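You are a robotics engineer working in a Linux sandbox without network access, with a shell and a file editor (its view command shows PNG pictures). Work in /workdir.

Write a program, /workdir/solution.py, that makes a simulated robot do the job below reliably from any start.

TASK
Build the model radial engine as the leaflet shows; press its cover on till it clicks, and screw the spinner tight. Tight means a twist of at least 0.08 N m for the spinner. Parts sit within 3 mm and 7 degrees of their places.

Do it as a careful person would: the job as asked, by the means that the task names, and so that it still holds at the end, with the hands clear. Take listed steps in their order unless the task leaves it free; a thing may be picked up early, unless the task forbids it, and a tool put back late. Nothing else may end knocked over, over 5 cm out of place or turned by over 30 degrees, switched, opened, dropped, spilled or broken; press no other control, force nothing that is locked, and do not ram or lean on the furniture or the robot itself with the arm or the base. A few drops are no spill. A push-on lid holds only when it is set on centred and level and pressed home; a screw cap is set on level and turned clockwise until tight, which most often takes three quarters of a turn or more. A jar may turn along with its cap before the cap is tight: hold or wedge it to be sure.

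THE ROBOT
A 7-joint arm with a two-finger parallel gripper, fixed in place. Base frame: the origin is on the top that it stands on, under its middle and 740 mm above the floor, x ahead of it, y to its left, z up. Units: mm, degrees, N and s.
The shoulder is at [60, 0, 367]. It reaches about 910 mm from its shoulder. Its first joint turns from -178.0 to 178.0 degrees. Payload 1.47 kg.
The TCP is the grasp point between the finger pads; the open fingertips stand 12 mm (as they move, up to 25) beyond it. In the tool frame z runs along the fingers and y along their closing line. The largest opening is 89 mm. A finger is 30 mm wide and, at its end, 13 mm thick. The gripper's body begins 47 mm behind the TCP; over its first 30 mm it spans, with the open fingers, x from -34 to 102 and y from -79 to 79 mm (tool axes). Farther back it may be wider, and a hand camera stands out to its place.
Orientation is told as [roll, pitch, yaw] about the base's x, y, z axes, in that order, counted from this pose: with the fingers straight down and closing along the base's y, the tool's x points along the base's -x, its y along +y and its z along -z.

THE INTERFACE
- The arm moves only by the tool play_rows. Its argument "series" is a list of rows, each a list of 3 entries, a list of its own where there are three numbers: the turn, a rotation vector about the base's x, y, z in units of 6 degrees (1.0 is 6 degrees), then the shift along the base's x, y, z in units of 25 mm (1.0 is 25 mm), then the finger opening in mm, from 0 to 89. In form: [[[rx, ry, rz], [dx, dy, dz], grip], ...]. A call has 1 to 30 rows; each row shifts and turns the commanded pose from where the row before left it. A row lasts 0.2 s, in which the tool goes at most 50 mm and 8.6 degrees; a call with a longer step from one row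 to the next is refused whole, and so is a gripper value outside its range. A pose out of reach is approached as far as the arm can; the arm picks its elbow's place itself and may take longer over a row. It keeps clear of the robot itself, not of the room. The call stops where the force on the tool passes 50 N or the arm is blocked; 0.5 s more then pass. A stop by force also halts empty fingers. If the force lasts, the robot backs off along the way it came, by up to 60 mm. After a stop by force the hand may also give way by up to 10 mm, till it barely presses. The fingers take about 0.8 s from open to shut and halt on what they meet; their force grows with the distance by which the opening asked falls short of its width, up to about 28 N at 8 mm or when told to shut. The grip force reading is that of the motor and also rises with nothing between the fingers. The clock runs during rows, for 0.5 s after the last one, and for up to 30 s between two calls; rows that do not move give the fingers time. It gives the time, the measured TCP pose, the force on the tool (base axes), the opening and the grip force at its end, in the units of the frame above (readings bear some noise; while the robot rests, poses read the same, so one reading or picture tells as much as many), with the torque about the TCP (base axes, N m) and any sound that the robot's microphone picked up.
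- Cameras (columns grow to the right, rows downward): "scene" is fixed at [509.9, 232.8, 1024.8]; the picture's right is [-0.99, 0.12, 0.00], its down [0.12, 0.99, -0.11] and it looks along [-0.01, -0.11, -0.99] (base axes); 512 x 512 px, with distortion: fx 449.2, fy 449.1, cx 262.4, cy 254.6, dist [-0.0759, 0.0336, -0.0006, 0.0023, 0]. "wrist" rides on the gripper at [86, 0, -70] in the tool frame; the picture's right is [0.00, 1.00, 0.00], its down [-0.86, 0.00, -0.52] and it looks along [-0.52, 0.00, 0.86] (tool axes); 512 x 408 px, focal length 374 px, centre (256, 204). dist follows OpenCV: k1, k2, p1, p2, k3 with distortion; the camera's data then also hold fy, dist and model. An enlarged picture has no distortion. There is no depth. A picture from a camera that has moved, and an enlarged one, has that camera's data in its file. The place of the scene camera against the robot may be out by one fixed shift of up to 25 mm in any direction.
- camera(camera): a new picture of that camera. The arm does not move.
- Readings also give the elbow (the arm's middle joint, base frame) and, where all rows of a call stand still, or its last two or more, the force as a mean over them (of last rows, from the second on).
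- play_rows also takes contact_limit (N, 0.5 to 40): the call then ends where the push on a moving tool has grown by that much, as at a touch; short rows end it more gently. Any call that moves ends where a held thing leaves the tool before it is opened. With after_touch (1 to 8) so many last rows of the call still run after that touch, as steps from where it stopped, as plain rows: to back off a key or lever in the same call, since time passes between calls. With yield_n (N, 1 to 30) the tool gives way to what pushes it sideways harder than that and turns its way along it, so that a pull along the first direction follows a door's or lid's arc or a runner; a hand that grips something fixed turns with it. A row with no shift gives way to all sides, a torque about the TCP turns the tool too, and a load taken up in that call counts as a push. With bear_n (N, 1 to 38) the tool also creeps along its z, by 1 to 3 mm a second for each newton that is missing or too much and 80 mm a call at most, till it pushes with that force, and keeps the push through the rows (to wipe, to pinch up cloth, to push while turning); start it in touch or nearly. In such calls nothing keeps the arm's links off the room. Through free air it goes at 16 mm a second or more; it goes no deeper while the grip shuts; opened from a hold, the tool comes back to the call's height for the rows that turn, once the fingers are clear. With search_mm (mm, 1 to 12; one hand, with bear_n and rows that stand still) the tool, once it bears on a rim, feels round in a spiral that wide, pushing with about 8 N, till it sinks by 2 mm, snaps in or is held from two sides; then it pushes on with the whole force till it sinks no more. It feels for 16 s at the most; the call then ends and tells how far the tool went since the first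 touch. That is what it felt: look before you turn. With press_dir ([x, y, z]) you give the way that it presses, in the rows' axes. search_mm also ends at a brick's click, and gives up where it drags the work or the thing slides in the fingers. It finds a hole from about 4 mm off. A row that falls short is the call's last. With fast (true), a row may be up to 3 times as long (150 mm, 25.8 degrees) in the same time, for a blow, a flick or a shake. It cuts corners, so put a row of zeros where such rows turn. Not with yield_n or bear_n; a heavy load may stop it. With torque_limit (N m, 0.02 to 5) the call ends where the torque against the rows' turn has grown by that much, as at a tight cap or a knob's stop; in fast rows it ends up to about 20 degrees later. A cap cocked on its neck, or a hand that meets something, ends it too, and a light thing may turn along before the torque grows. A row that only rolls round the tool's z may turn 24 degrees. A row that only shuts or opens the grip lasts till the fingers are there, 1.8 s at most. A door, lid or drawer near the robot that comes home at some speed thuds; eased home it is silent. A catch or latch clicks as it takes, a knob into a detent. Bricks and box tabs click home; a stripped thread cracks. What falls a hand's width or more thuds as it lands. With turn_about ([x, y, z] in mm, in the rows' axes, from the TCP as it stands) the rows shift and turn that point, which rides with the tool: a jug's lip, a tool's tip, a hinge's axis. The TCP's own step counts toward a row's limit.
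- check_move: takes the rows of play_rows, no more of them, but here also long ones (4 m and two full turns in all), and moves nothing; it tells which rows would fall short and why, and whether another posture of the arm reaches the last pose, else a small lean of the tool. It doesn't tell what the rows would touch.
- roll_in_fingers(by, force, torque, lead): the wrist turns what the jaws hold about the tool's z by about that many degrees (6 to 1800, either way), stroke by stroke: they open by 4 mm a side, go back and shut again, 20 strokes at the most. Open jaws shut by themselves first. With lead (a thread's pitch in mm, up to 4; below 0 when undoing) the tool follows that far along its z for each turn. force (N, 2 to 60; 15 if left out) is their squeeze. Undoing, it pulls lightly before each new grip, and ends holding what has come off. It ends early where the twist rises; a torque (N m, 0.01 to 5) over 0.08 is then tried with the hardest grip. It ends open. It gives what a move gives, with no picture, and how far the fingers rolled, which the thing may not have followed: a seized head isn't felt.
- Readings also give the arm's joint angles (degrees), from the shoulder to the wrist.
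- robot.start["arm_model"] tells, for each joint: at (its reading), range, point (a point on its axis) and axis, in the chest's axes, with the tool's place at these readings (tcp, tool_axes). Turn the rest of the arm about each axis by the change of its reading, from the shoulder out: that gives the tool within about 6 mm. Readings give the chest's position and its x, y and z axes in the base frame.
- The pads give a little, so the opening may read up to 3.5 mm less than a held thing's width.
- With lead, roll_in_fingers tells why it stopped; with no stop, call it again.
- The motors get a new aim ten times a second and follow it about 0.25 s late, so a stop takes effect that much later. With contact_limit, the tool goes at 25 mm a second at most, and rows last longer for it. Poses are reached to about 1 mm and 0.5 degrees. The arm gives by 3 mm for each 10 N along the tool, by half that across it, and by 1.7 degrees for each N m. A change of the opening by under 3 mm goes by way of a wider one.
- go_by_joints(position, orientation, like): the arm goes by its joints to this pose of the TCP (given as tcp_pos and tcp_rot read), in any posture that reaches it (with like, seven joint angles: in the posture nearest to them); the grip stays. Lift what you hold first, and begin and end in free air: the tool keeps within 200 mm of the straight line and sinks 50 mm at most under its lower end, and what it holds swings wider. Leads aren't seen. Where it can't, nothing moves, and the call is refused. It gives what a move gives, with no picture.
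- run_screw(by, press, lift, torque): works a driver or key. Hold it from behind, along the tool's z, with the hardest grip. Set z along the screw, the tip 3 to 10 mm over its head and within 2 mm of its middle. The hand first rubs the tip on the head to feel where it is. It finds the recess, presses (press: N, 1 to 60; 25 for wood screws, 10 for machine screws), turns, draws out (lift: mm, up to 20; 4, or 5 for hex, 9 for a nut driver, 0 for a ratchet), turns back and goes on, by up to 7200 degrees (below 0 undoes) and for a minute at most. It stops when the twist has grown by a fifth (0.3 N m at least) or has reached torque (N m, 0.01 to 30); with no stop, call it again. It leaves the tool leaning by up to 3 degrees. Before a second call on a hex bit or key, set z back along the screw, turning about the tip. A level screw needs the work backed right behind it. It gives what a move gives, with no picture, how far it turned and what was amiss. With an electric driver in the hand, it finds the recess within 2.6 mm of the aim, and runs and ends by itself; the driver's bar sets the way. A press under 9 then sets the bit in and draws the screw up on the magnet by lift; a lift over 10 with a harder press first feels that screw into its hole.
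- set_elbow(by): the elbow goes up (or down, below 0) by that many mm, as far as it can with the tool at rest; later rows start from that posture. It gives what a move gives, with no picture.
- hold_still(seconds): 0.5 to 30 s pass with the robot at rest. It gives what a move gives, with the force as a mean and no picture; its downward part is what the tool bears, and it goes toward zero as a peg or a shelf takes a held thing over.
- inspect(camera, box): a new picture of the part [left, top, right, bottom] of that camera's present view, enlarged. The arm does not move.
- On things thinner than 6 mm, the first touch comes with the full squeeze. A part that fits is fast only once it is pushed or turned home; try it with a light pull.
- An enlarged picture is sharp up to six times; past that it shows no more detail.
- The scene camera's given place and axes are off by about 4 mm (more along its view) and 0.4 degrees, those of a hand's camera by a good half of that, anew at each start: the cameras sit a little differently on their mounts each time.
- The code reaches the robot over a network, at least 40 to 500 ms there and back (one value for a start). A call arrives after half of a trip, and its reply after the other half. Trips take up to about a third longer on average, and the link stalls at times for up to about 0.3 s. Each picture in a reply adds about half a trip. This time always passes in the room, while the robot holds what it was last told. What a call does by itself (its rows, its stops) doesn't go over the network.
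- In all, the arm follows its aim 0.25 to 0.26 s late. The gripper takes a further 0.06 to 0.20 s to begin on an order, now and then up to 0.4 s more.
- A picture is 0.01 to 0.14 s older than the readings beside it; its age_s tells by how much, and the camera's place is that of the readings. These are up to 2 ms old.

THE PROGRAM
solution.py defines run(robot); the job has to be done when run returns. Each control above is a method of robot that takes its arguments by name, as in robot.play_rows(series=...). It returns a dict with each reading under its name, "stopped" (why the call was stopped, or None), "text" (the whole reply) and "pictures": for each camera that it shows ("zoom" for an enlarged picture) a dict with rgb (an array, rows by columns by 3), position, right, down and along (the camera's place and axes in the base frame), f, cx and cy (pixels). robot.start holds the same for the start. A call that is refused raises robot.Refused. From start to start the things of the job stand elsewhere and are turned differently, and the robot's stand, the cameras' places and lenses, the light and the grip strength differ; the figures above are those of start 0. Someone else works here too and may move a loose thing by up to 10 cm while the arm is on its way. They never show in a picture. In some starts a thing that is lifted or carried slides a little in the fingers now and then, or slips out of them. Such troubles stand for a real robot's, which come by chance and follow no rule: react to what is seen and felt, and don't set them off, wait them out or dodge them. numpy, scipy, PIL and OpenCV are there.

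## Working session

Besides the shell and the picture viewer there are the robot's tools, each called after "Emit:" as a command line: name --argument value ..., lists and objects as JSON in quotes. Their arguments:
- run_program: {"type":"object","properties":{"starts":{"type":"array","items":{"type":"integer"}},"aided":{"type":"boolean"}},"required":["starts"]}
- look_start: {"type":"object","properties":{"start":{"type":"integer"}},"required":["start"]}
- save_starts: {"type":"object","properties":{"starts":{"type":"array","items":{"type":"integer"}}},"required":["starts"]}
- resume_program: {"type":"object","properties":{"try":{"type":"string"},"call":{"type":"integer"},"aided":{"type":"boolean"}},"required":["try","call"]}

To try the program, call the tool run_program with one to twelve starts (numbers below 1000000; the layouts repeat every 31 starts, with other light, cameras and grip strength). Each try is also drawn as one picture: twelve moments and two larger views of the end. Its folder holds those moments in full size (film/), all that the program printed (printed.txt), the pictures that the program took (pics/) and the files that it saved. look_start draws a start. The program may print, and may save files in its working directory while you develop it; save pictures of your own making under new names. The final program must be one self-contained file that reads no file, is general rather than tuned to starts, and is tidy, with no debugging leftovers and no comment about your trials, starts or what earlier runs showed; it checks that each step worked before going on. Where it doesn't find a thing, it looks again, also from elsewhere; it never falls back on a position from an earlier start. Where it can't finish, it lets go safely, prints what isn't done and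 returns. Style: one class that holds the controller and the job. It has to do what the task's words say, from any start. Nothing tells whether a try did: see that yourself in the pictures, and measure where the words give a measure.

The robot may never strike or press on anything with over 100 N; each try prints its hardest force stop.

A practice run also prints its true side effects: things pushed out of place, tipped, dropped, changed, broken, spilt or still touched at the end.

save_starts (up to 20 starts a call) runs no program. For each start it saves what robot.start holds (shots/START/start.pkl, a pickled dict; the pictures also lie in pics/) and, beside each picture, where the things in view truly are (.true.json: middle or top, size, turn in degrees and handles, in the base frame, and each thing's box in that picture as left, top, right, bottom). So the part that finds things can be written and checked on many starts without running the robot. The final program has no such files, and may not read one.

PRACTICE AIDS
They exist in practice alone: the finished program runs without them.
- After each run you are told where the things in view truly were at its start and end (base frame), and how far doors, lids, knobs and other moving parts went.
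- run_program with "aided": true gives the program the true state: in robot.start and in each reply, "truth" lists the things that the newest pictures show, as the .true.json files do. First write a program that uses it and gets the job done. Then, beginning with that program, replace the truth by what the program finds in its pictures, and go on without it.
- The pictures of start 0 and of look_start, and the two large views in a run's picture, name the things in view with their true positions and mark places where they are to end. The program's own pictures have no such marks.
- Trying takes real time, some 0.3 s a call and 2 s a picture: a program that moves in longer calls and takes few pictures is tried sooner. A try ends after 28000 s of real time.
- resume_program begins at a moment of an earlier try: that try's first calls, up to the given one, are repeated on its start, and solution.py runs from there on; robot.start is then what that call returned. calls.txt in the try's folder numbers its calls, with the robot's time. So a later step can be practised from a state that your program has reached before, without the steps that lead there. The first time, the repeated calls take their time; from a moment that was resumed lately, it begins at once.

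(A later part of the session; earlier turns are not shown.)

```bash
cd /workdir && sed -n 330,640p src/m_job.py
```

```text
            self.set_fingers(pick.opening, 2)
            raise RuntimeError(f"the fingers missed the {item.part.name}")
        slide = apply(inverse(self.hand), hand[:3, 3]) * (1, 0, 1)
        self.held, self.handled = Record(part=item.part, pose=shift(slide) @ inverse(pick.grasp), width=pick.width), item.part
        self.forget(item)
        raised = shift(Z * pick.lift) @ hand
        self.glide(line(self.aim, raised, 4) + line(raised, pick.hover, 12))
        self.refuge = None

    def push(self, item, plan):
        """Set the shut fingers down behind a part and push it along."""
        start = self.go_in(item, plan.pick)
        self.play(line(self.aim, shift(plan.step) @ start, 4), contact_limit=4)
        moved_by = shift((self.hand - start)[:3, 3] * (1, 1, 0))
        item.pose, item.middle, self.refuge = moved_by @ item.pose, apply(moved_by, item.middle), None
        free = shift(-unit(plan.step) * 4) @ moved_by
        self.glide(line(self.aim, free @ start, 4) + line(free @ start, free @ plan.pick.hover, 8))

    def holding(self):
        return -4.5 < self.reply["width"] - self.held.width < 3

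    def measure_held(self):
        """Find from a picture how the part sits in the fingers; true if it has slid."""
        held = self.held
        if not self.holding():
            raise RuntimeError(f"the {held.part.name} is not in the fingers")
        expected, fine = self.hand @ held.pose, (0.8, 0.4, 0.2, 0.15)
        view = self.close_up(apply(expected, held.part.middle), held.part.radius + 6, self.assembly())
        lever = apply(self.hand, Z * (fingertip(held.width) - 5)) - expected[:3, 3]
        to_pads = np.kron(np.eye(2), self.hand[:3, :3].T) @ np.block([[np.eye(3), np.radians(np.cross(np.eye(3), lever).T)],
                                                                      [np.zeros((3, 3)), np.eye(3)]])
        stiff, slack = (to_pads.T @ np.diag(belief) @ to_pads for belief in ((1, 3, 100, 30, 30, 1), (0.2, 3, 0.5, 3, 0.05, 1)))
        turned = [expected @ turn(Z * yaw) for yaw in (-12, -8, -4, 4, 8, 12) if held.part.period in (120, 180)]
        trials = [(expected, fine, stiff), (expected, (2.5, 1.5) + fine, slack)] + [(guess, fine, slack) for guess in turned]
        firm, *others = [fit(held.part.model, guess, [view], sigmas, (guess, belief)) for guess, sigmas, belief in trials]
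        slid = max(others, key=lambda entry: entry[1])
        pose, held.match = slid if slid[1] > 1.12 * firm[1] else firm
        held.pose = inverse(self.hand) @ pose
        return distance(apply(pose, held.part.middle), apply(expected, held.part.middle)) > 2.5 or angle(pose[:3, 2], expected[:3, 2]) > 5

    def refit_engine(self, views):
        """The crankcase has some play in its frame, and the mat may slide: measure where it stands now."""
        rigid = joined([(np.eye(4), self.case)] + [(item.pose, item.part.model) for item in self.built if item.part.name == "cover"])
        covering = [apply(self.engine @ item.pose, item.part.model.triangles) for item in self.built if item.part.name != "cover"]
        if self.held is not None:
            covering.append(apply(self.hand @ self.held.pose, self.held.part.model.triangles))
        views = [Record(**{**vars(view), "hiding": np.vstack([view.hiding] + covering)}) for view in views]
        belief = UPRIGHT + np.diag([2, 2, 0, 0, 0, 2])
        pose, match = fit(rigid, self.engine, views, (0.8, 0.4, 0.2, 0.15), (self.engine, belief))
        if match < 0.22 and len(views) > 1:
            guesses = [self.engine @ turn(Z * yaw) for yaw in range(-6, 7, 2)]
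            whole = joined([(np.eye(4), self.case)] + [(item.pose, item.part.rough) for item in self.built])
            poses = search(whole, guesses, views, apply(pose, Z * 40), 20, 1.0, 2)
            fits = [fit(rigid, guess, views, prior=(guess, belief)) for guess in poses]
            pose, match = max([(pose, 1.2 * match)] + fits, key=lambda entry: entry[1])
        self.engine = pose
        if distance(pose[:3, 3], self.mat[:3, 3]) > 4:
            self.mat = pose

    def shortfall(self, target):
        return (self.hand @ self.held.pose)[2, 3] - target[2, 3]

    def lower_onto(self, target, entry, slack=2.0):
        """Lower the held part, slowly where it enters (at that height) and arrives. Where it is held up, press lightly
        and move the way the lead-in pushes it. Gives how far it stopped short."""
        aside, stalls, held_up = np.zeros(3), 0, False

        def hand(short):
            return shift(aside + Z * short) @ target @ inverse(self.held.pose)

        for _ in range(20):
            before = self.shortfall(target)
            if held_up:
                self.play([hand(before - 2.3)] * 3)
                force = np.array(self.reply.get("mean force", self.reply["ft_force"]))
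                aside[:2] += 0.17 * force[:2] * (np.linalg.norm(force[:2]) > 0.8)
                held_up = force[2] > 2.5 or self.shortfall(target) < 3
                stalls = stalls + 1 if held_up and self.shortfall(target) > before - 0.8 else 0
            else:
                poses = [self.aim]
                for short, step in ((entry - target[2, 3] - 8, 1.5), (3, 3), (-0.8, 1.5)):
                    if -1 < short < (poses[-1] @ self.held.pose)[2, 3] - target[2, 3]:
                        poses += line(poses[-1], hand(short), step)
                self.play(poses[1:], contact_limit=6)
                held_up = True
            if self.shortfall(target) < (slack if stalls else 0.9) or stalls > 3 or not self.holding():
                break
        return self.shortfall(target)

    def let_go(self):
        """Open the fingers and take them straight up, clear of the part."""
        self.play([self.hand])
        self.set_fingers(self.held.width + RELEASE, 2)
        self.held = self.refuge = None
        free, clear = (shift(Z * rise) @ self.aim for rise in (12, max(45, MAT_TOP + SHAFT_TOP + 32 - self.aim[2, 3])))
        self.play(line(self.aim, free, 4) + line(free, clear, 15))

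    def stage(self, plan):
        """Set the held part down on the mat, to take it anew."""
        part, berth = self.held.part, plan.berth
        if not self.travel(shift(Z * 20) @ berth @ inverse(self.held.pose)):
            raise RuntimeError("the place on the mat is out of reach")
        self.measure_held()
        self.lower_onto(berth, berth[2, 3] + 8, 10)
        self.let_go()
        self.loose.append(Record(part=part, pose=plan.settled, middle=apply(plan.settled, part.middle), studied=False))

    def build_in(self, berth):
        """Take the held part to its seat, push it home and let go."""
        part, seat = self.held.part, inverse(self.engine) @ berth
        entry = MAT_TOP + ENTRY_HEIGHT.get(part.name, SHAFT_TOP)

        def above(gap):
            return shift(Z * (entry + gap - berth[2, 3])) @ self.engine @ seat @ inverse(self.held.pose)

        if not self.travel(above(9), [berth @ inverse(self.held.pose)]):
            raise RuntimeError(f"the seat of the {part.name} is out of reach")
        for attempt in range(6):
            self.refuge = above(9)
            slid, seated = self.measure_held(), berth @ inverse(self.held.pose)
            if slid and (strain(seated) == np.inf or hand_clearance(self.heights(), seated, self.carried_points()[:600]) < -1):
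                raise RuntimeError(f"the {part.name} has slid in the fingers")
            self.refit_engine([self.close_up(apply(self.engine, Z * 60), 62)])
            aside = shift(level(90 * attempt) * 0.8 * (attempt > 1))
            self.steer(aside @ above(4))
            short = self.lower_onto(aside @ self.engine @ seat, entry)
            if short < (9 if part.name in ("cover", "spinner") else 3) and (part.name != "cover" or self.press_cover()):
                break
            self.glide(line(self.aim, above(9), 4))
        else:
            raise RuntimeError(f"the {part.name} does not go in")
        if part.name == "spinner":
            self.screw_spinner()
        self.let_go()
        self.check_seat(part, shift(Z * (SEAT_HEIGHT[part.name] - seat[2, 3])) @ seat)

    def press_cover(self):
        """Press the cover home, harder and harder; true when it has clicked."""
        for _ in range(14):
            self.play([shift(-Z * 1.2) @ self.aim])
            if self.reply["ft_force"][2] > (12 if "cover" in self.fastened else 38):
                break
        return "cover" in self.fastened

    def roll(self, degrees):
        """Turn the spinner on its thread; gives how far the fingers rolled."""
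        self.note(self.robot.roll_in_fingers(by=degrees, force=15, torque=0.12 if degrees > 0 else 0.3, lead=1.1 * np.sign(degrees)))
        self.aim = self.hand
        return abs(self.reply.get("fingers rolled", degrees))

    def screw_spinner(self):
        """Take the spinner along its axis and turn it until it is tight; undo it if it binds too early."""
        top = self.hand @ self.held.pose
        coaxial = shift(*self.engine[:2, 3], top[2, 3] + 2.5 + fingertip(self.held.width)) @ turn(Z * (heading(self.hand[:3, 1]) - 90)) @ FINGERS_DOWN
        if distance(coaxial[:2, 3], self.hand[:2, 3]) > 1.2 or angle(self.hand[:3, 2], -Z) > 1.5:
            self.play([self.hand])
            self.set_fingers(self.held.width + 10, 2)
            self.glide(line(self.aim, shift(Z * 8) @ self.aim, 4) + line(shift(Z * 8) @ self.aim, shift(Z * 8) @ coaxial, 4))
            self.steer(coaxial)
        self.refuge, rolled = shift(Z * 40) @ self.hand, 0
        for _ in range(5):
            rolled += self.roll(720)
            if "rose to the torque" in self.reply["text"] and rolled > 400:
                self.fastened.add("spinner")
                return
            if "rose to the torque" in self.reply["text"]:
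                break
        self.roll(-min(rolled + 180, 1800))
        self.set_fingers(self.held.width + 10, 2)
        raise RuntimeError("the spinner is not tight")

    def accept(self, part, pose, wholes):
        """Count a part that was seen in that pose as built in if it sits in a free seat, or is fast already."""
        seats = self.seats(part)
        seat = min(seats.poses[seats.costs == 0], key=lambda seat: np.abs(apply(seat - pose, 30 * np.eye(3))).sum())
        sits = (distance(apply(pose, part.middle), apply(seat, part.middle)) < 2.4 and angle(pose[:3, 2], Z) < 5.5
                and (not part.period or angle(pose[:3, 0], seat[:3, 0]) < 5.5))
        if part.name != ORDER[len(self.built)] or not (part.name in self.fastened if part.name in ("cover", "spinner") else sits):
            return False
        if part.name == "cover":
            seat = seat @ turn(Z * heading((inverse(seat) @ pose)[:3, 0]))
        self.built.append(Record(part=part, pose=inverse(self.engine) @ seat))
        self.sights, self.handled = wholes, None
        return True

    def check_seat(self, part, seat):
        """Look at a part that was just let go in the engine."""
        wholes, views = self.look_at_engine(apply(self.engine @ seat, part.middle), part.radius + 12)
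        guesses = [shift(Z * rise) @ self.engine @ seat for rise in (0, 3, 6, 9)]
        pose, match = max((fit(part.model, guess, views, prior=(guess, np.diag([3, 3, 0.1, 0.3, 0.3, 0.05]))) for guess in guesses),
                          key=lambda entry: entry[1])
        if not ((match > 0.6 * part.match or part.name in self.fastened) and self.accept(part, pose, wholes)):
            raise RuntimeError(f"the {part.name} does not sit in its place")

    def options(self, part):
        """Loose parts with a way to plan for them: any on the engine, those of that kind (the handiest first), their neighbours."""
        for item in self.loose:
            if distance(item.middle[:2], self.engine[:2, 3]) < 70:
                yield item, plans_for if item.part is part else staging_plans
        items = sorted((item for item in self.loose if item.part is part), key=lambda item: (item.pose[2, 2] < 0.9, abs(polar(item.pose)[0] - 480)))
        for planner in (plans_for, skewed_plans, push_plans):
            yield from ((item, planner) for item in items)
        for item in items:
            near = sorted((other for other in self.loose if other is not item), key=lambda other: distance(other.middle, item.middle))
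            yield from ((other, staging_plans) for other in near[:3] if distance(other.middle, item.middle) < 90 + other.part.radius)

    def reach_for(self, part):
        """Measure a loose part, plan for it and go to it."""
        for item, planner in self.options(part):
            if not item.studied and not self.study(item):
                self.doubted.append(item.middle)
                self.forget(item)
                raise RuntimeError(f"the {item.part.name} is not where it was")
            plans = planner(item.part, item.pose, self.seats(item.part), self.room(item), self.mat)
            fresh = (plan for plan in plans if all(np.abs(apply(plan.pick.hand, 50 * np.eye(3)) - apply(hand, 50 * np.eye(3))).max() > 7
                                                   for hand in self.tried))
            for plan in itertools.islice(fresh, 6):
                pick, self.opening = plan.pick, plan.pick.opening
                self.tried.append(pick.hand)
                in_and_out = [pick.hand, shift(Z * pick.lift) @ pick.hand, *line(shift(Z * pick.lift) @ pick.hand, pick.hover, 20)]
                if self.travel(pick.hover, in_and_out):
                    return item, plan
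        raise RuntimeError(f"no {part.name} can be taken")

    def put_down(self):
        """Set the held part down on the mat, however it sits in the fingers."""
        part, room = self.held.part, self.room()
        pick = Record(grasp=inverse(self.held.pose), width=self.held.width, cost=0.0)
        plans = set_downs(part, pick, lyings_of(part, self.hand @ self.held.pose, room, self.mat), room)
        plan = min(plans, key=lambda plan: plan.cost, default=None)
        if plan is None:
            raise RuntimeError(f"there is no room to put the {part.name} down")
        self.stage(plan)

    def free_hand(self):
        """Back off from where the hand is at work, and put down whatever is still between the fingers."""
        if self.refuge is not None:
            self.play(line(self.aim, self.refuge, 6))
            self.refuge = None
        if self.held is not None and self.reply["width"] > self.opening + 3:
            self.held.width = self.reply["width"]
            self.put_down()
            return True
        self.held = None
        return False

    def recover(self):
        """After a step that failed: free the hand, or else look at everything anew."""
        if not self.free_hand():
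            self.survey()
            if self.handled is not None:
                self.search_engine(self.handled)

    def step(self, part):
        """One move toward building in a part: a push, a change of grasp on the mat, or the way to its seat."""
        item, plan = self.reach_for(part)
        if plan.action == "push":
            self.push(item, plan)
            return
        self.pick_up(item, plan.pick)
        if plan.action == "seat":
            self.build_in(plan.berth)
        else:
            self.stage(plan)

    def fetch(self, name):
        """Build in one part of that name."""
        self.tried, failed, count = [], False, len(self.built)
        for _ in range(ATTEMPTS):
            try:
                if failed:
                    self.recover()
                else:
                    self.step(self.kit[name])
                failed = False
            except Exception as trouble:
                print(f"{trouble}; trying again")
                failed = True
            if len(self.built) > count:
                return
        raise RuntimeError(f"the {name} could not be built in")

    def give_up(self, trouble):
        """Say what is left undone, let go of anything held and take the hand clear."""
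        print(f"Stopped: {trouble}. Not built in: {', '.join(ORDER[len(self.built):])}.")
        try:
            self.free_hand()
        except (RuntimeError, self.robot.Refused):
            if self.held is not None:
                self.play(line(self.aim, shift(-Z * self.aim[2, 3]) @ self.aim, 3), contact_limit=4)
                self.let_go()
        self.play(line(self.aim, shift(Z * np.clip(220 - self.aim[2, 3], 0, 120)) @ self.aim, 10), contact_limit=6)

    def build(self):
        try:
            self.find_engine()
            self.survey()
            for name in ORDER:
                self.fetch(name)
            print("The engine is built, its cover has clicked and its spinner is tight.")
        except (RuntimeError, self.robot.Refused) as trouble:
            self.give_up(trouble)


def run(robot):
    EngineBuilder(robot).build()
```

```bash
cd /workdir && cat src/e_find.py
```

```text
# ---------------------------------------------------------------- finding loose parts
# Plans are pictures of the mat's plane with 1 mm cells; columns run along the mat's x, rows along its y.

PLAN_X, PLAN_Y = np.arange(-200.0, 330.0), np.arange(-410.0, 410.0)
PLAN = np.dstack([*np.meshgrid(PLAN_X, PLAN_Y), np.zeros((len(PLAN_Y), len(PLAN_X)))])


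def off_mat(points):
    """How far points, given in the mat's frame, lie outside the mat (below 0: inside)."""
    x, y = points[..., 0], points[..., 1]
    return np.maximum.reduce([MAT_X[0] - x, x - MAT_X[1], MAT_Y[0] - y, y - MAT_Y[1]])


def ramp(value, low, high):
    return np.clip((value - low) / (high - low), 0, 1).astype(np.float32)


def backdrop(tone, zone):
    """The slowly changing colour that most of the zone has."""
    small, zone = tone[::4, ::4], zone[::4, ::4]
    colour = plain = np.median(small[zone], axis=0) if zone.any() else np.zeros(3, np.float32)
    for _ in range(6):
        change = small - colour
        weight = (zone & (np.abs(change.mean(2)) < 0.13) & (change.std(2) < 0.035)).astype(np.float32)
        colour = ((cv2.GaussianBlur(small * weight[..., None], (0, 0), 4) + 1e-4 * plain)
                  / (cv2.GaussianBlur(weight, (0, 0), 4)[..., None] + 1e-4))
    return cv2.resize(colour.astype(np.float32), tone.shape[1::-1])


def make_plan(views, mat):
    """Maps of the plan: which view shows a cell best, and how much the cell stands out from mat and table."""
    rgb, odd = np.zeros(PLAN.shape, np.float32), np.zeros(PLAN.shape[:2], np.float32)
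    source, margin, outside = np.zeros(odd.shape, int), np.zeros(odd.shape), off_mat(PLAN)
    for number, view in enumerate(views):
        flat, inside = plane_picture(view, mat, PLAN_X, PLAN_Y)
        tone = np.log(cv2.medianBlur(flat, 5).astype(np.float32) + 20)
        strange = np.ones(odd.shape, np.float32)
        for zone, near, limit in ((outside < -3, outside < 5, 0.5), ((outside > 3) & (outside < 45), outside > -5, 0.3)):
            change = tone - backdrop(tone, zone & inside)
            strange[near] = np.minimum(strange, ramp(np.abs(change.mean(2)) + 2.5 * change.std(2), limit / 2, limit))[near]
        depth = ndimage.distance_transform_edt(np.pad(inside, 1))[1:-1, 1:-1]
        better = depth > margin
        rgb[better], odd[better], source[better], margin[better] = flat[better], strange[better], number, depth[better]
    light, window = np.log(rgb.mean(2) + 20), np.ones((7, 7))
    contrast = cv2.dilate(light, window) - cv2.erode(light, window)
    red, green, blue = np.moveaxis(cv2.blur(rgb, (3, 3)) + 5, -1, 0)
    solid = np.where(abs(outside) < 4, cv2.morphologyEx(odd, cv2.MORPH_OPEN, np.ones((4, 4))), odd)
    specks = cv2.erode(cv2.morphologyEx(ramp(contrast, 0.12, 0.22), cv2.MORPH_CLOSE, np.ones((7, 7))), np.ones((9, 9))) * (outside > 7)
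    solid[:, odd.mean(0) > 0.85] = specks[:, odd.mean(0) > 0.85] = 0
    busy = cv2.morphologyEx(solid * ramp(contrast, 0.2, 0.5), cv2.MORPH_CLOSE, np.ones((3, 3)))
    return Record(source=source, odd=np.maximum(odd, ramp(contrast, 0.08, 0.16)), cues={
        "solid": np.maximum(solid, 0.8 * specks), "busy": np.maximum(busy, 0.8 * specks),
        "warm": solid * ramp(red / blue, 1.35, 1.7), "red": solid * ramp(red / green, 1.5, 2.0),
        "blue": solid * ramp(blue / green, 1.15, 1.35), "pale": solid * ramp(np.minimum(red, blue), 60, 100)})


def find_leaflet(plan, mat):
    """The leaflet's frame: under the middle of its lower edge, with x pointing the way it leans."""
    grid = np.dstack([*np.meshgrid(np.arange(-100, 101.0), np.arange(-250, 251.0)), np.zeros((501, 201))])
    marks = cv2.morphologyEx(plan.odd, cv2.MORPH_CLOSE, np.ones((11, 11))) * (PLAN_X > MAT_X[1] + 12)
    marks *= clearance(np.zeros((2000, 2000)), apply(mat, PLAN)[..., None, :]) > 0
    best = (-1.0, None)
    for yaw in range(-20, 21):
        x, y, _ = np.moveaxis(apply(turn(-Z * yaw), grid), -1, 0)
        stencil = np.where((x > 0) & (abs(y) < LEAFLET_HALF), 1.0, -1.0) * ((abs(x) < 20) & (abs(y) < LEAFLET_HALF + 25))
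        score = cv2.filter2D(marks, -1, stencil.astype(np.float32), borderType=cv2.BORDER_CONSTANT) / (40 * LEAFLET_HALF)
        score[abs(PLAN_Y) > 130] = -1
        cell = np.unravel_index(score.argmax(), score.shape)
        if score.max() > best[0]:
            best = (score.max(), mat @ shift(PLAN[cell] + (3, 0, -MAT_TOP)) @ turn(Z * yaw))
    return best[1] if best[0] > 0.4 else None


def shadow_on_plan(points, view, mat):
    """The plan's cells (column, row) at which a view shows these points."""
    eye, points = apply(inverse(mat), view.eye), apply(inverse(mat), points)
    return (eye + (points - eye) * eye[2] / (eye[2] - points[..., 2:]))[..., :2] - PLAN[0, 0, :2]


def painted(size, triangles):
    mask = np.zeros(size, np.uint8)
    for corners in np.rint(triangles * 8).astype(np.int32):
        cv2.fillConvexPoly(mask, corners, 1, shift=3)
    return mask


def mat_share(model, pose, view):
    """How much of the shape's place in the view shows the green mat instead."""
    inside = cv2.erode(painted(view.rgb.shape[:2], project(view, apply(pose, model.triangles))), np.ones((3, 3))) > 0
    return float(np.mean(greenness(view.rgb[inside]) > 0.1)) if inside.any() else 0.0


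def overflow(model, pose, view):
    """How much of the band just outside the shape's place in the view is covered with edges."""
    outside = ndimage.distance_transform_edt(1 - painted(view.rgb.shape[:2], project(view, apply(pose, model.triangles))))
    band = abs(outside * distance(pose[:3, 3], view.eye) / view.f - 2.5) < 1.5
    steps = cv2.morphologyEx(view.tone.mean(2), cv2.MORPH_GRADIENT, np.ones((3, 3)))
    return float(ramp(steps[band], 5, 12).mean()) if band.any() else 0.0


def spots(cue, part, count):
    """The places (cell, turn in degrees) where the part's top view covers most of the cue and little lies round it."""
    half = int(part.radius) + 8
    yaws = np.arange(0, 180, 300 / part.radius) if part.period in (180, 360) else [0]
    scores = []
    for yaw in yaws:
        inner = painted((2 * half + 1,) * 2, apply(turn(Z * yaw), part.rough.triangles)[..., :2] + half)
        outer = cv2.dilate(inner, np.ones((15, 15))) - cv2.dilate(inner, np.ones((7, 7)))
        scores.append(cv2.filter2D(cue, -1, inner / inner.sum() - 0.7 * outer / outer.sum(), borderType=cv2.BORDER_CONSTANT))
    score = np.max(scores, axis=0) * (off_mat(PLAN) < 90)
    found = []
    while len(found) < count and score.max() > 0.45:
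        cell = np.unravel_index(score.argmax(), score.shape)
        found.append((cell, yaws[np.argmax([s[cell] for s in scores])], float(score[cell])))
        cv2.circle(score, (int(cell[1]), int(cell[0])), int(np.clip(part.radius, 14, 24)), 0, -1)
    return found


def sunk(part, pose, mat):
    """How far the part reaches below the mat or the table (below 0: it is above them)."""
    points = apply(inverse(mat) @ pose, part.model.points)
    return float(np.max(np.minimum(-off_mat(points) * 3, 0).clip(-MAT_TOP) - points[:, 2]))


def resting_poses(part, rest, place, eye, mat, yaw=None):
    """Ways for a part that is seen at place from eye to lie on the mat, on the table or across the mat's edge."""
    local = apply(inverse(mat), place)
    outside = off_mat(local)
    outward = unit([off_mat(local + d) - off_mat(local - d) for d in (8 * X, 8 * Y)] + [0]) @ mat[:3, :3].T
    rolled = not part.period and abs(rest[2, 2]) < 0.5
    stances = [(0, MAT_TOP + height) for height in {0, part.raised} if outside < 12] + [(0, 0)] * int(outside > -8)
    if -10 < outside < part.radius + 10 and not rolled:
        stances += [(part.tilt * share, 0) for share in (0.3, 0.55, 0.8, 1)]
    step = np.clip(200 / part.radius, 2, 15)
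    yaws = np.arange(0, 360 if rolled else part.period or 1, step)
    if yaw is not None:
        yaws = yaws[abs(wrap(yaws - yaw, 180)) < 2.1 * step]
    poses = []
    for spin, (tilt, floor) in itertools.product(yaws, stances):
        pose = shift(place) @ turn(np.cross(Z, outward) * tilt) @ turn(Z * spin) @ rest @ shift(-part.middle)
        rise = floor - apply(pose, part.rough.points)[:, 2].min()
        poses.append(shift((eye - place) / (eye - place)[2] * rise) @ pose)
    return poses


def doubt_on_mat(part, pose, views, mat):
    """What speaks against a part lying in that pose."""
    return (0.01 * abs(sunk(part, pose, mat) + part.raised) + 0.4 * mat_share(part.rough, pose, views[0])
            + sum(0.7 * overflow(part.rough, pose, view) for view in views[1:2]) + 0.1 * (pose[2, 2] < 0.5 and not part.period))


def lying_fits(part, place, views, mat, yaw=None, span=9, keep=2):
    """Likely poses, with their matches, of a part that lies near place in one of its usual ways."""
    belief = np.diag([0, 0, 1, 0.1, 0.1, 0]) if len(views) == 1 else np.diag([0, 0, 0.1, 0.01, 0.01, 0])
    fits = []
    for rest in part.rests:
        guesses = resting_poses(part, rest, place, views[0].eye, mat, yaw)
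        count = keep * (1 + (rest[2, 2] > 0.5 or len(views) > 1))
        poses = search(part.rough, guesses, views, apply(guesses[0], part.middle), span, part.cell, count)
        fits += [fit(part.model, pose, views, prior=(pose, belief)) for pose in poses]
    return fits


def tumbled_fits(part, place, views, span=12):
    """Likely poses, with their matches, of a part near place that may be turned in any way."""
    step = np.clip(420 / part.radius, 7, 15)
    count = int(41253 / step ** 2)
    heights = 1 - (2 * np.arange(count) + 1) / count
    axes = [level(137.508 * k) * np.sqrt(1 - z * z) + Z * z for k, z in enumerate(heights)
            if (part.radius < 40 or abs(z) > 0.64) and (z > 0 or part.name not in REVERSIBLE)]
    guesses = [shift(place) @ turn(swing(Z, axis)) @ turn(Z * spin) @ shift(-part.middle)
               for axis in axes for spin in np.arange(0, part.period or 1, step)]
    poses = []
    for view in views:
        ray = (view.eye - place) / (view.eye - place)[2]
        poses += [shift(ray * rise) @ pose for pose in search(part.rough, guesses, [view], place, span, part.cell, 50)
                  for rise in range(-12, 13, 3)]
    fits = []
    for pose in search(part.rough, poses, views, place, 3, part.cell, 120):
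        if len(fits) < 30 and all(np.abs(apply(pose - other, 15 * np.eye(3))).max() > 3.5 for other, _ in fits):
            fits.append((pose, fit(part.model, pose, views, (2, 1.2, 0.6, 0.3, 0.15))))
    return [result for _, result in fits]


def likeliest(part, fits, views, mat):
    return max(fits, key=lambda entry: entry[1] - doubt_on_mat(part, entry[0], views, mat))


def find_parts(views, plan, mat, known, wanted, doubted):
    """Loose parts in the survey's views. known: (pose, shape) of other things; wanted: (part, count) pairs;
    doubted: places where something was taken for a part before. Small parts look alike and compete for their places."""
    free, items = np.ones(plan.odd.shape, np.float32), []

    def explain(pose, model):
        cell = np.clip(np.rint(apply(inverse(mat), pose[:3, 3]) - PLAN[0, 0]).astype(int)[1::-1], 0, np.array(free.shape) - 1)
        triangles = shadow_on_plan(apply(pose, model.triangles), views[plan.source[tuple(cell)]], mat)
        free[cv2.dilate(painted(free.shape, triangles), np.ones((7, 7))) > 0] = 0

    def candidates(part, count):
        for cell, yaw, score in spots(plan.cues[part.cue] * free, part, count + (5 if part.radius < 15 else 2)):
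            view, yaw = views[plan.source[cell]], yaw + heading(mat[:3, 0]) if part.name in ("cylinder", "propeller") else None
            pose, match = likeliest(part, lying_fits(part, apply(mat, PLAN[cell]), [view], mat, yaw), [view], mat)
            middle = apply(pose, part.middle)
            if match + score > part.match + 0.55 and mat_share(part.model, pose, view) < 0.25:
                doubt = 0.25 * (pose[2, 2] < 0.5) + 0.4 * sum(distance(middle, place) < 14 for place in doubted)
                yield Record(part=part, pose=pose, middle=middle, match=match, merit=match + score - doubt, studied=False)

    for pose, model in known:
        explain(pose, model)
    for _, group in itertools.groupby(wanted, lambda entry: entry[0].radius < 14 or entry[0].name):
        missing, chosen = {part.name: (part, count) for part, count in group}, []
        for item in sorted((item for entry in missing.values() for item in candidates(*entry)), key=lambda item: -item.merit):
            apart = all(distance(item.middle, other.middle) > min(item.part.radius + other.part.radius - 3, 20) for other in chosen)
            if apart and sum(other.part is item.part for other in chosen) < missing[item.part.name][1]:
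                explain(item.pose, item.part.model)
                chosen.append(item)
        items += chosen
    return items


def changed(now, before):
    """Where a view of the engine differs from an earlier one from the same viewpoint."""
    rays = np.dstack([*np.meshgrid(*[(np.arange(n) - c) / now.f for n, c in zip(now.rgb.shape[1::-1], now.centre)]), np.ones(now.rgb.shape[:2])]) @ now.axes
    points = now.eye + rays * (MAT_TOP + 35 - now.eye[2]) / rays[..., 2:]
    new = np.log(cv2.GaussianBlur(now.rgb.astype(np.float32), (0, 0), 1.0) + 25)
    gaps, window = [], np.ones((3, 3))
    for motion in (np.eye(4), before.engine @ inverse(now.engine)):
        old = pixels(np.log(cv2.GaussianBlur(before.rgb.astype(np.float32), (0, 0), 1.0) + 25), project(before, apply(motion, points)))
        old += np.median(new - old, axis=(0, 1))
        gap = new - np.clip(new, cv2.erode(old, window), cv2.dilate(old, window)) + np.clip(old, cv2.erode(new, window), cv2.dilate(new, window)) - old
        gaps.append(np.abs(gap.mean(2)) + 3 * gap.std(2))
    mask = cv2.morphologyEx(np.uint8(np.minimum(*gaps) > 0.25), cv2.MORPH_OPEN, window)
    return cv2.morphologyEx(mask, cv2.MORPH_CLOSE, cv2.getStructuringElement(cv2.MORPH_ELLIPSE, (11, 11)))


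def lumps(part, views, changes, heights):
    """Up to three places on the engine where both views show a change of about the part's size."""
    steps = np.arange(-100, 101, 2.5)
    grid = apply(views[0].engine, np.stack(np.meshgrid(steps, steps, np.arange(1, 135, 2.5), indexing="ij"), -1))
    filled = grid[..., 2] > height_under(heights, grid)
    for view, change in zip(views, changes):
        filled &= pixels(change, project(view, grid).reshape(len(grid), -1, 2)).reshape(filled.shape) > 0
    bulk = ConvexHull(part.rough.points).volume
    score = ndimage.uniform_filter(filled.astype(np.float32), int(part.radius * 0.8) | 1, mode="constant") * (int(part.radius * 0.8) | 1) ** 3 * 2.5 ** 3
    found = []
    while len(found) < 3 and score.max() > 0.1 * bulk:
        place = grid[np.unravel_index(score.argmax(), score.shape)]
        for _ in range(4):
            near = np.linalg.norm(grid - place, axis=-1) < part.radius * 1.2 + 3
            place = grid[near & filled].mean(0) if (near & filled).any() else place
        score[near] = 0
        score[np.unravel_index(score.argmax(), score.shape)] = 0
        found.append(place)
    return found


def agreement(part, pose, views, changes, others):
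    """How much of the part in that pose, as far as the others do not hide it, lies on the changes in the views."""
    points = apply(pose, part.rough.triangles.mean(1))
    points, hiding = np.vstack([points, apply(pose, part.rough.points)]), np.vstack([apply(p, m.triangles) for p, m in others])
    marks = [pixels(cv2.dilate(change, np.ones((5, 5))), project(view, points[~hidden(view.eye, points, hiding, 2.0)])[None]).ravel()
             for view, change in zip(views, changes)]
    return float(np.concatenate(marks).sum() / max(sum(map(len, marks)), len(points) * 0.8))
```

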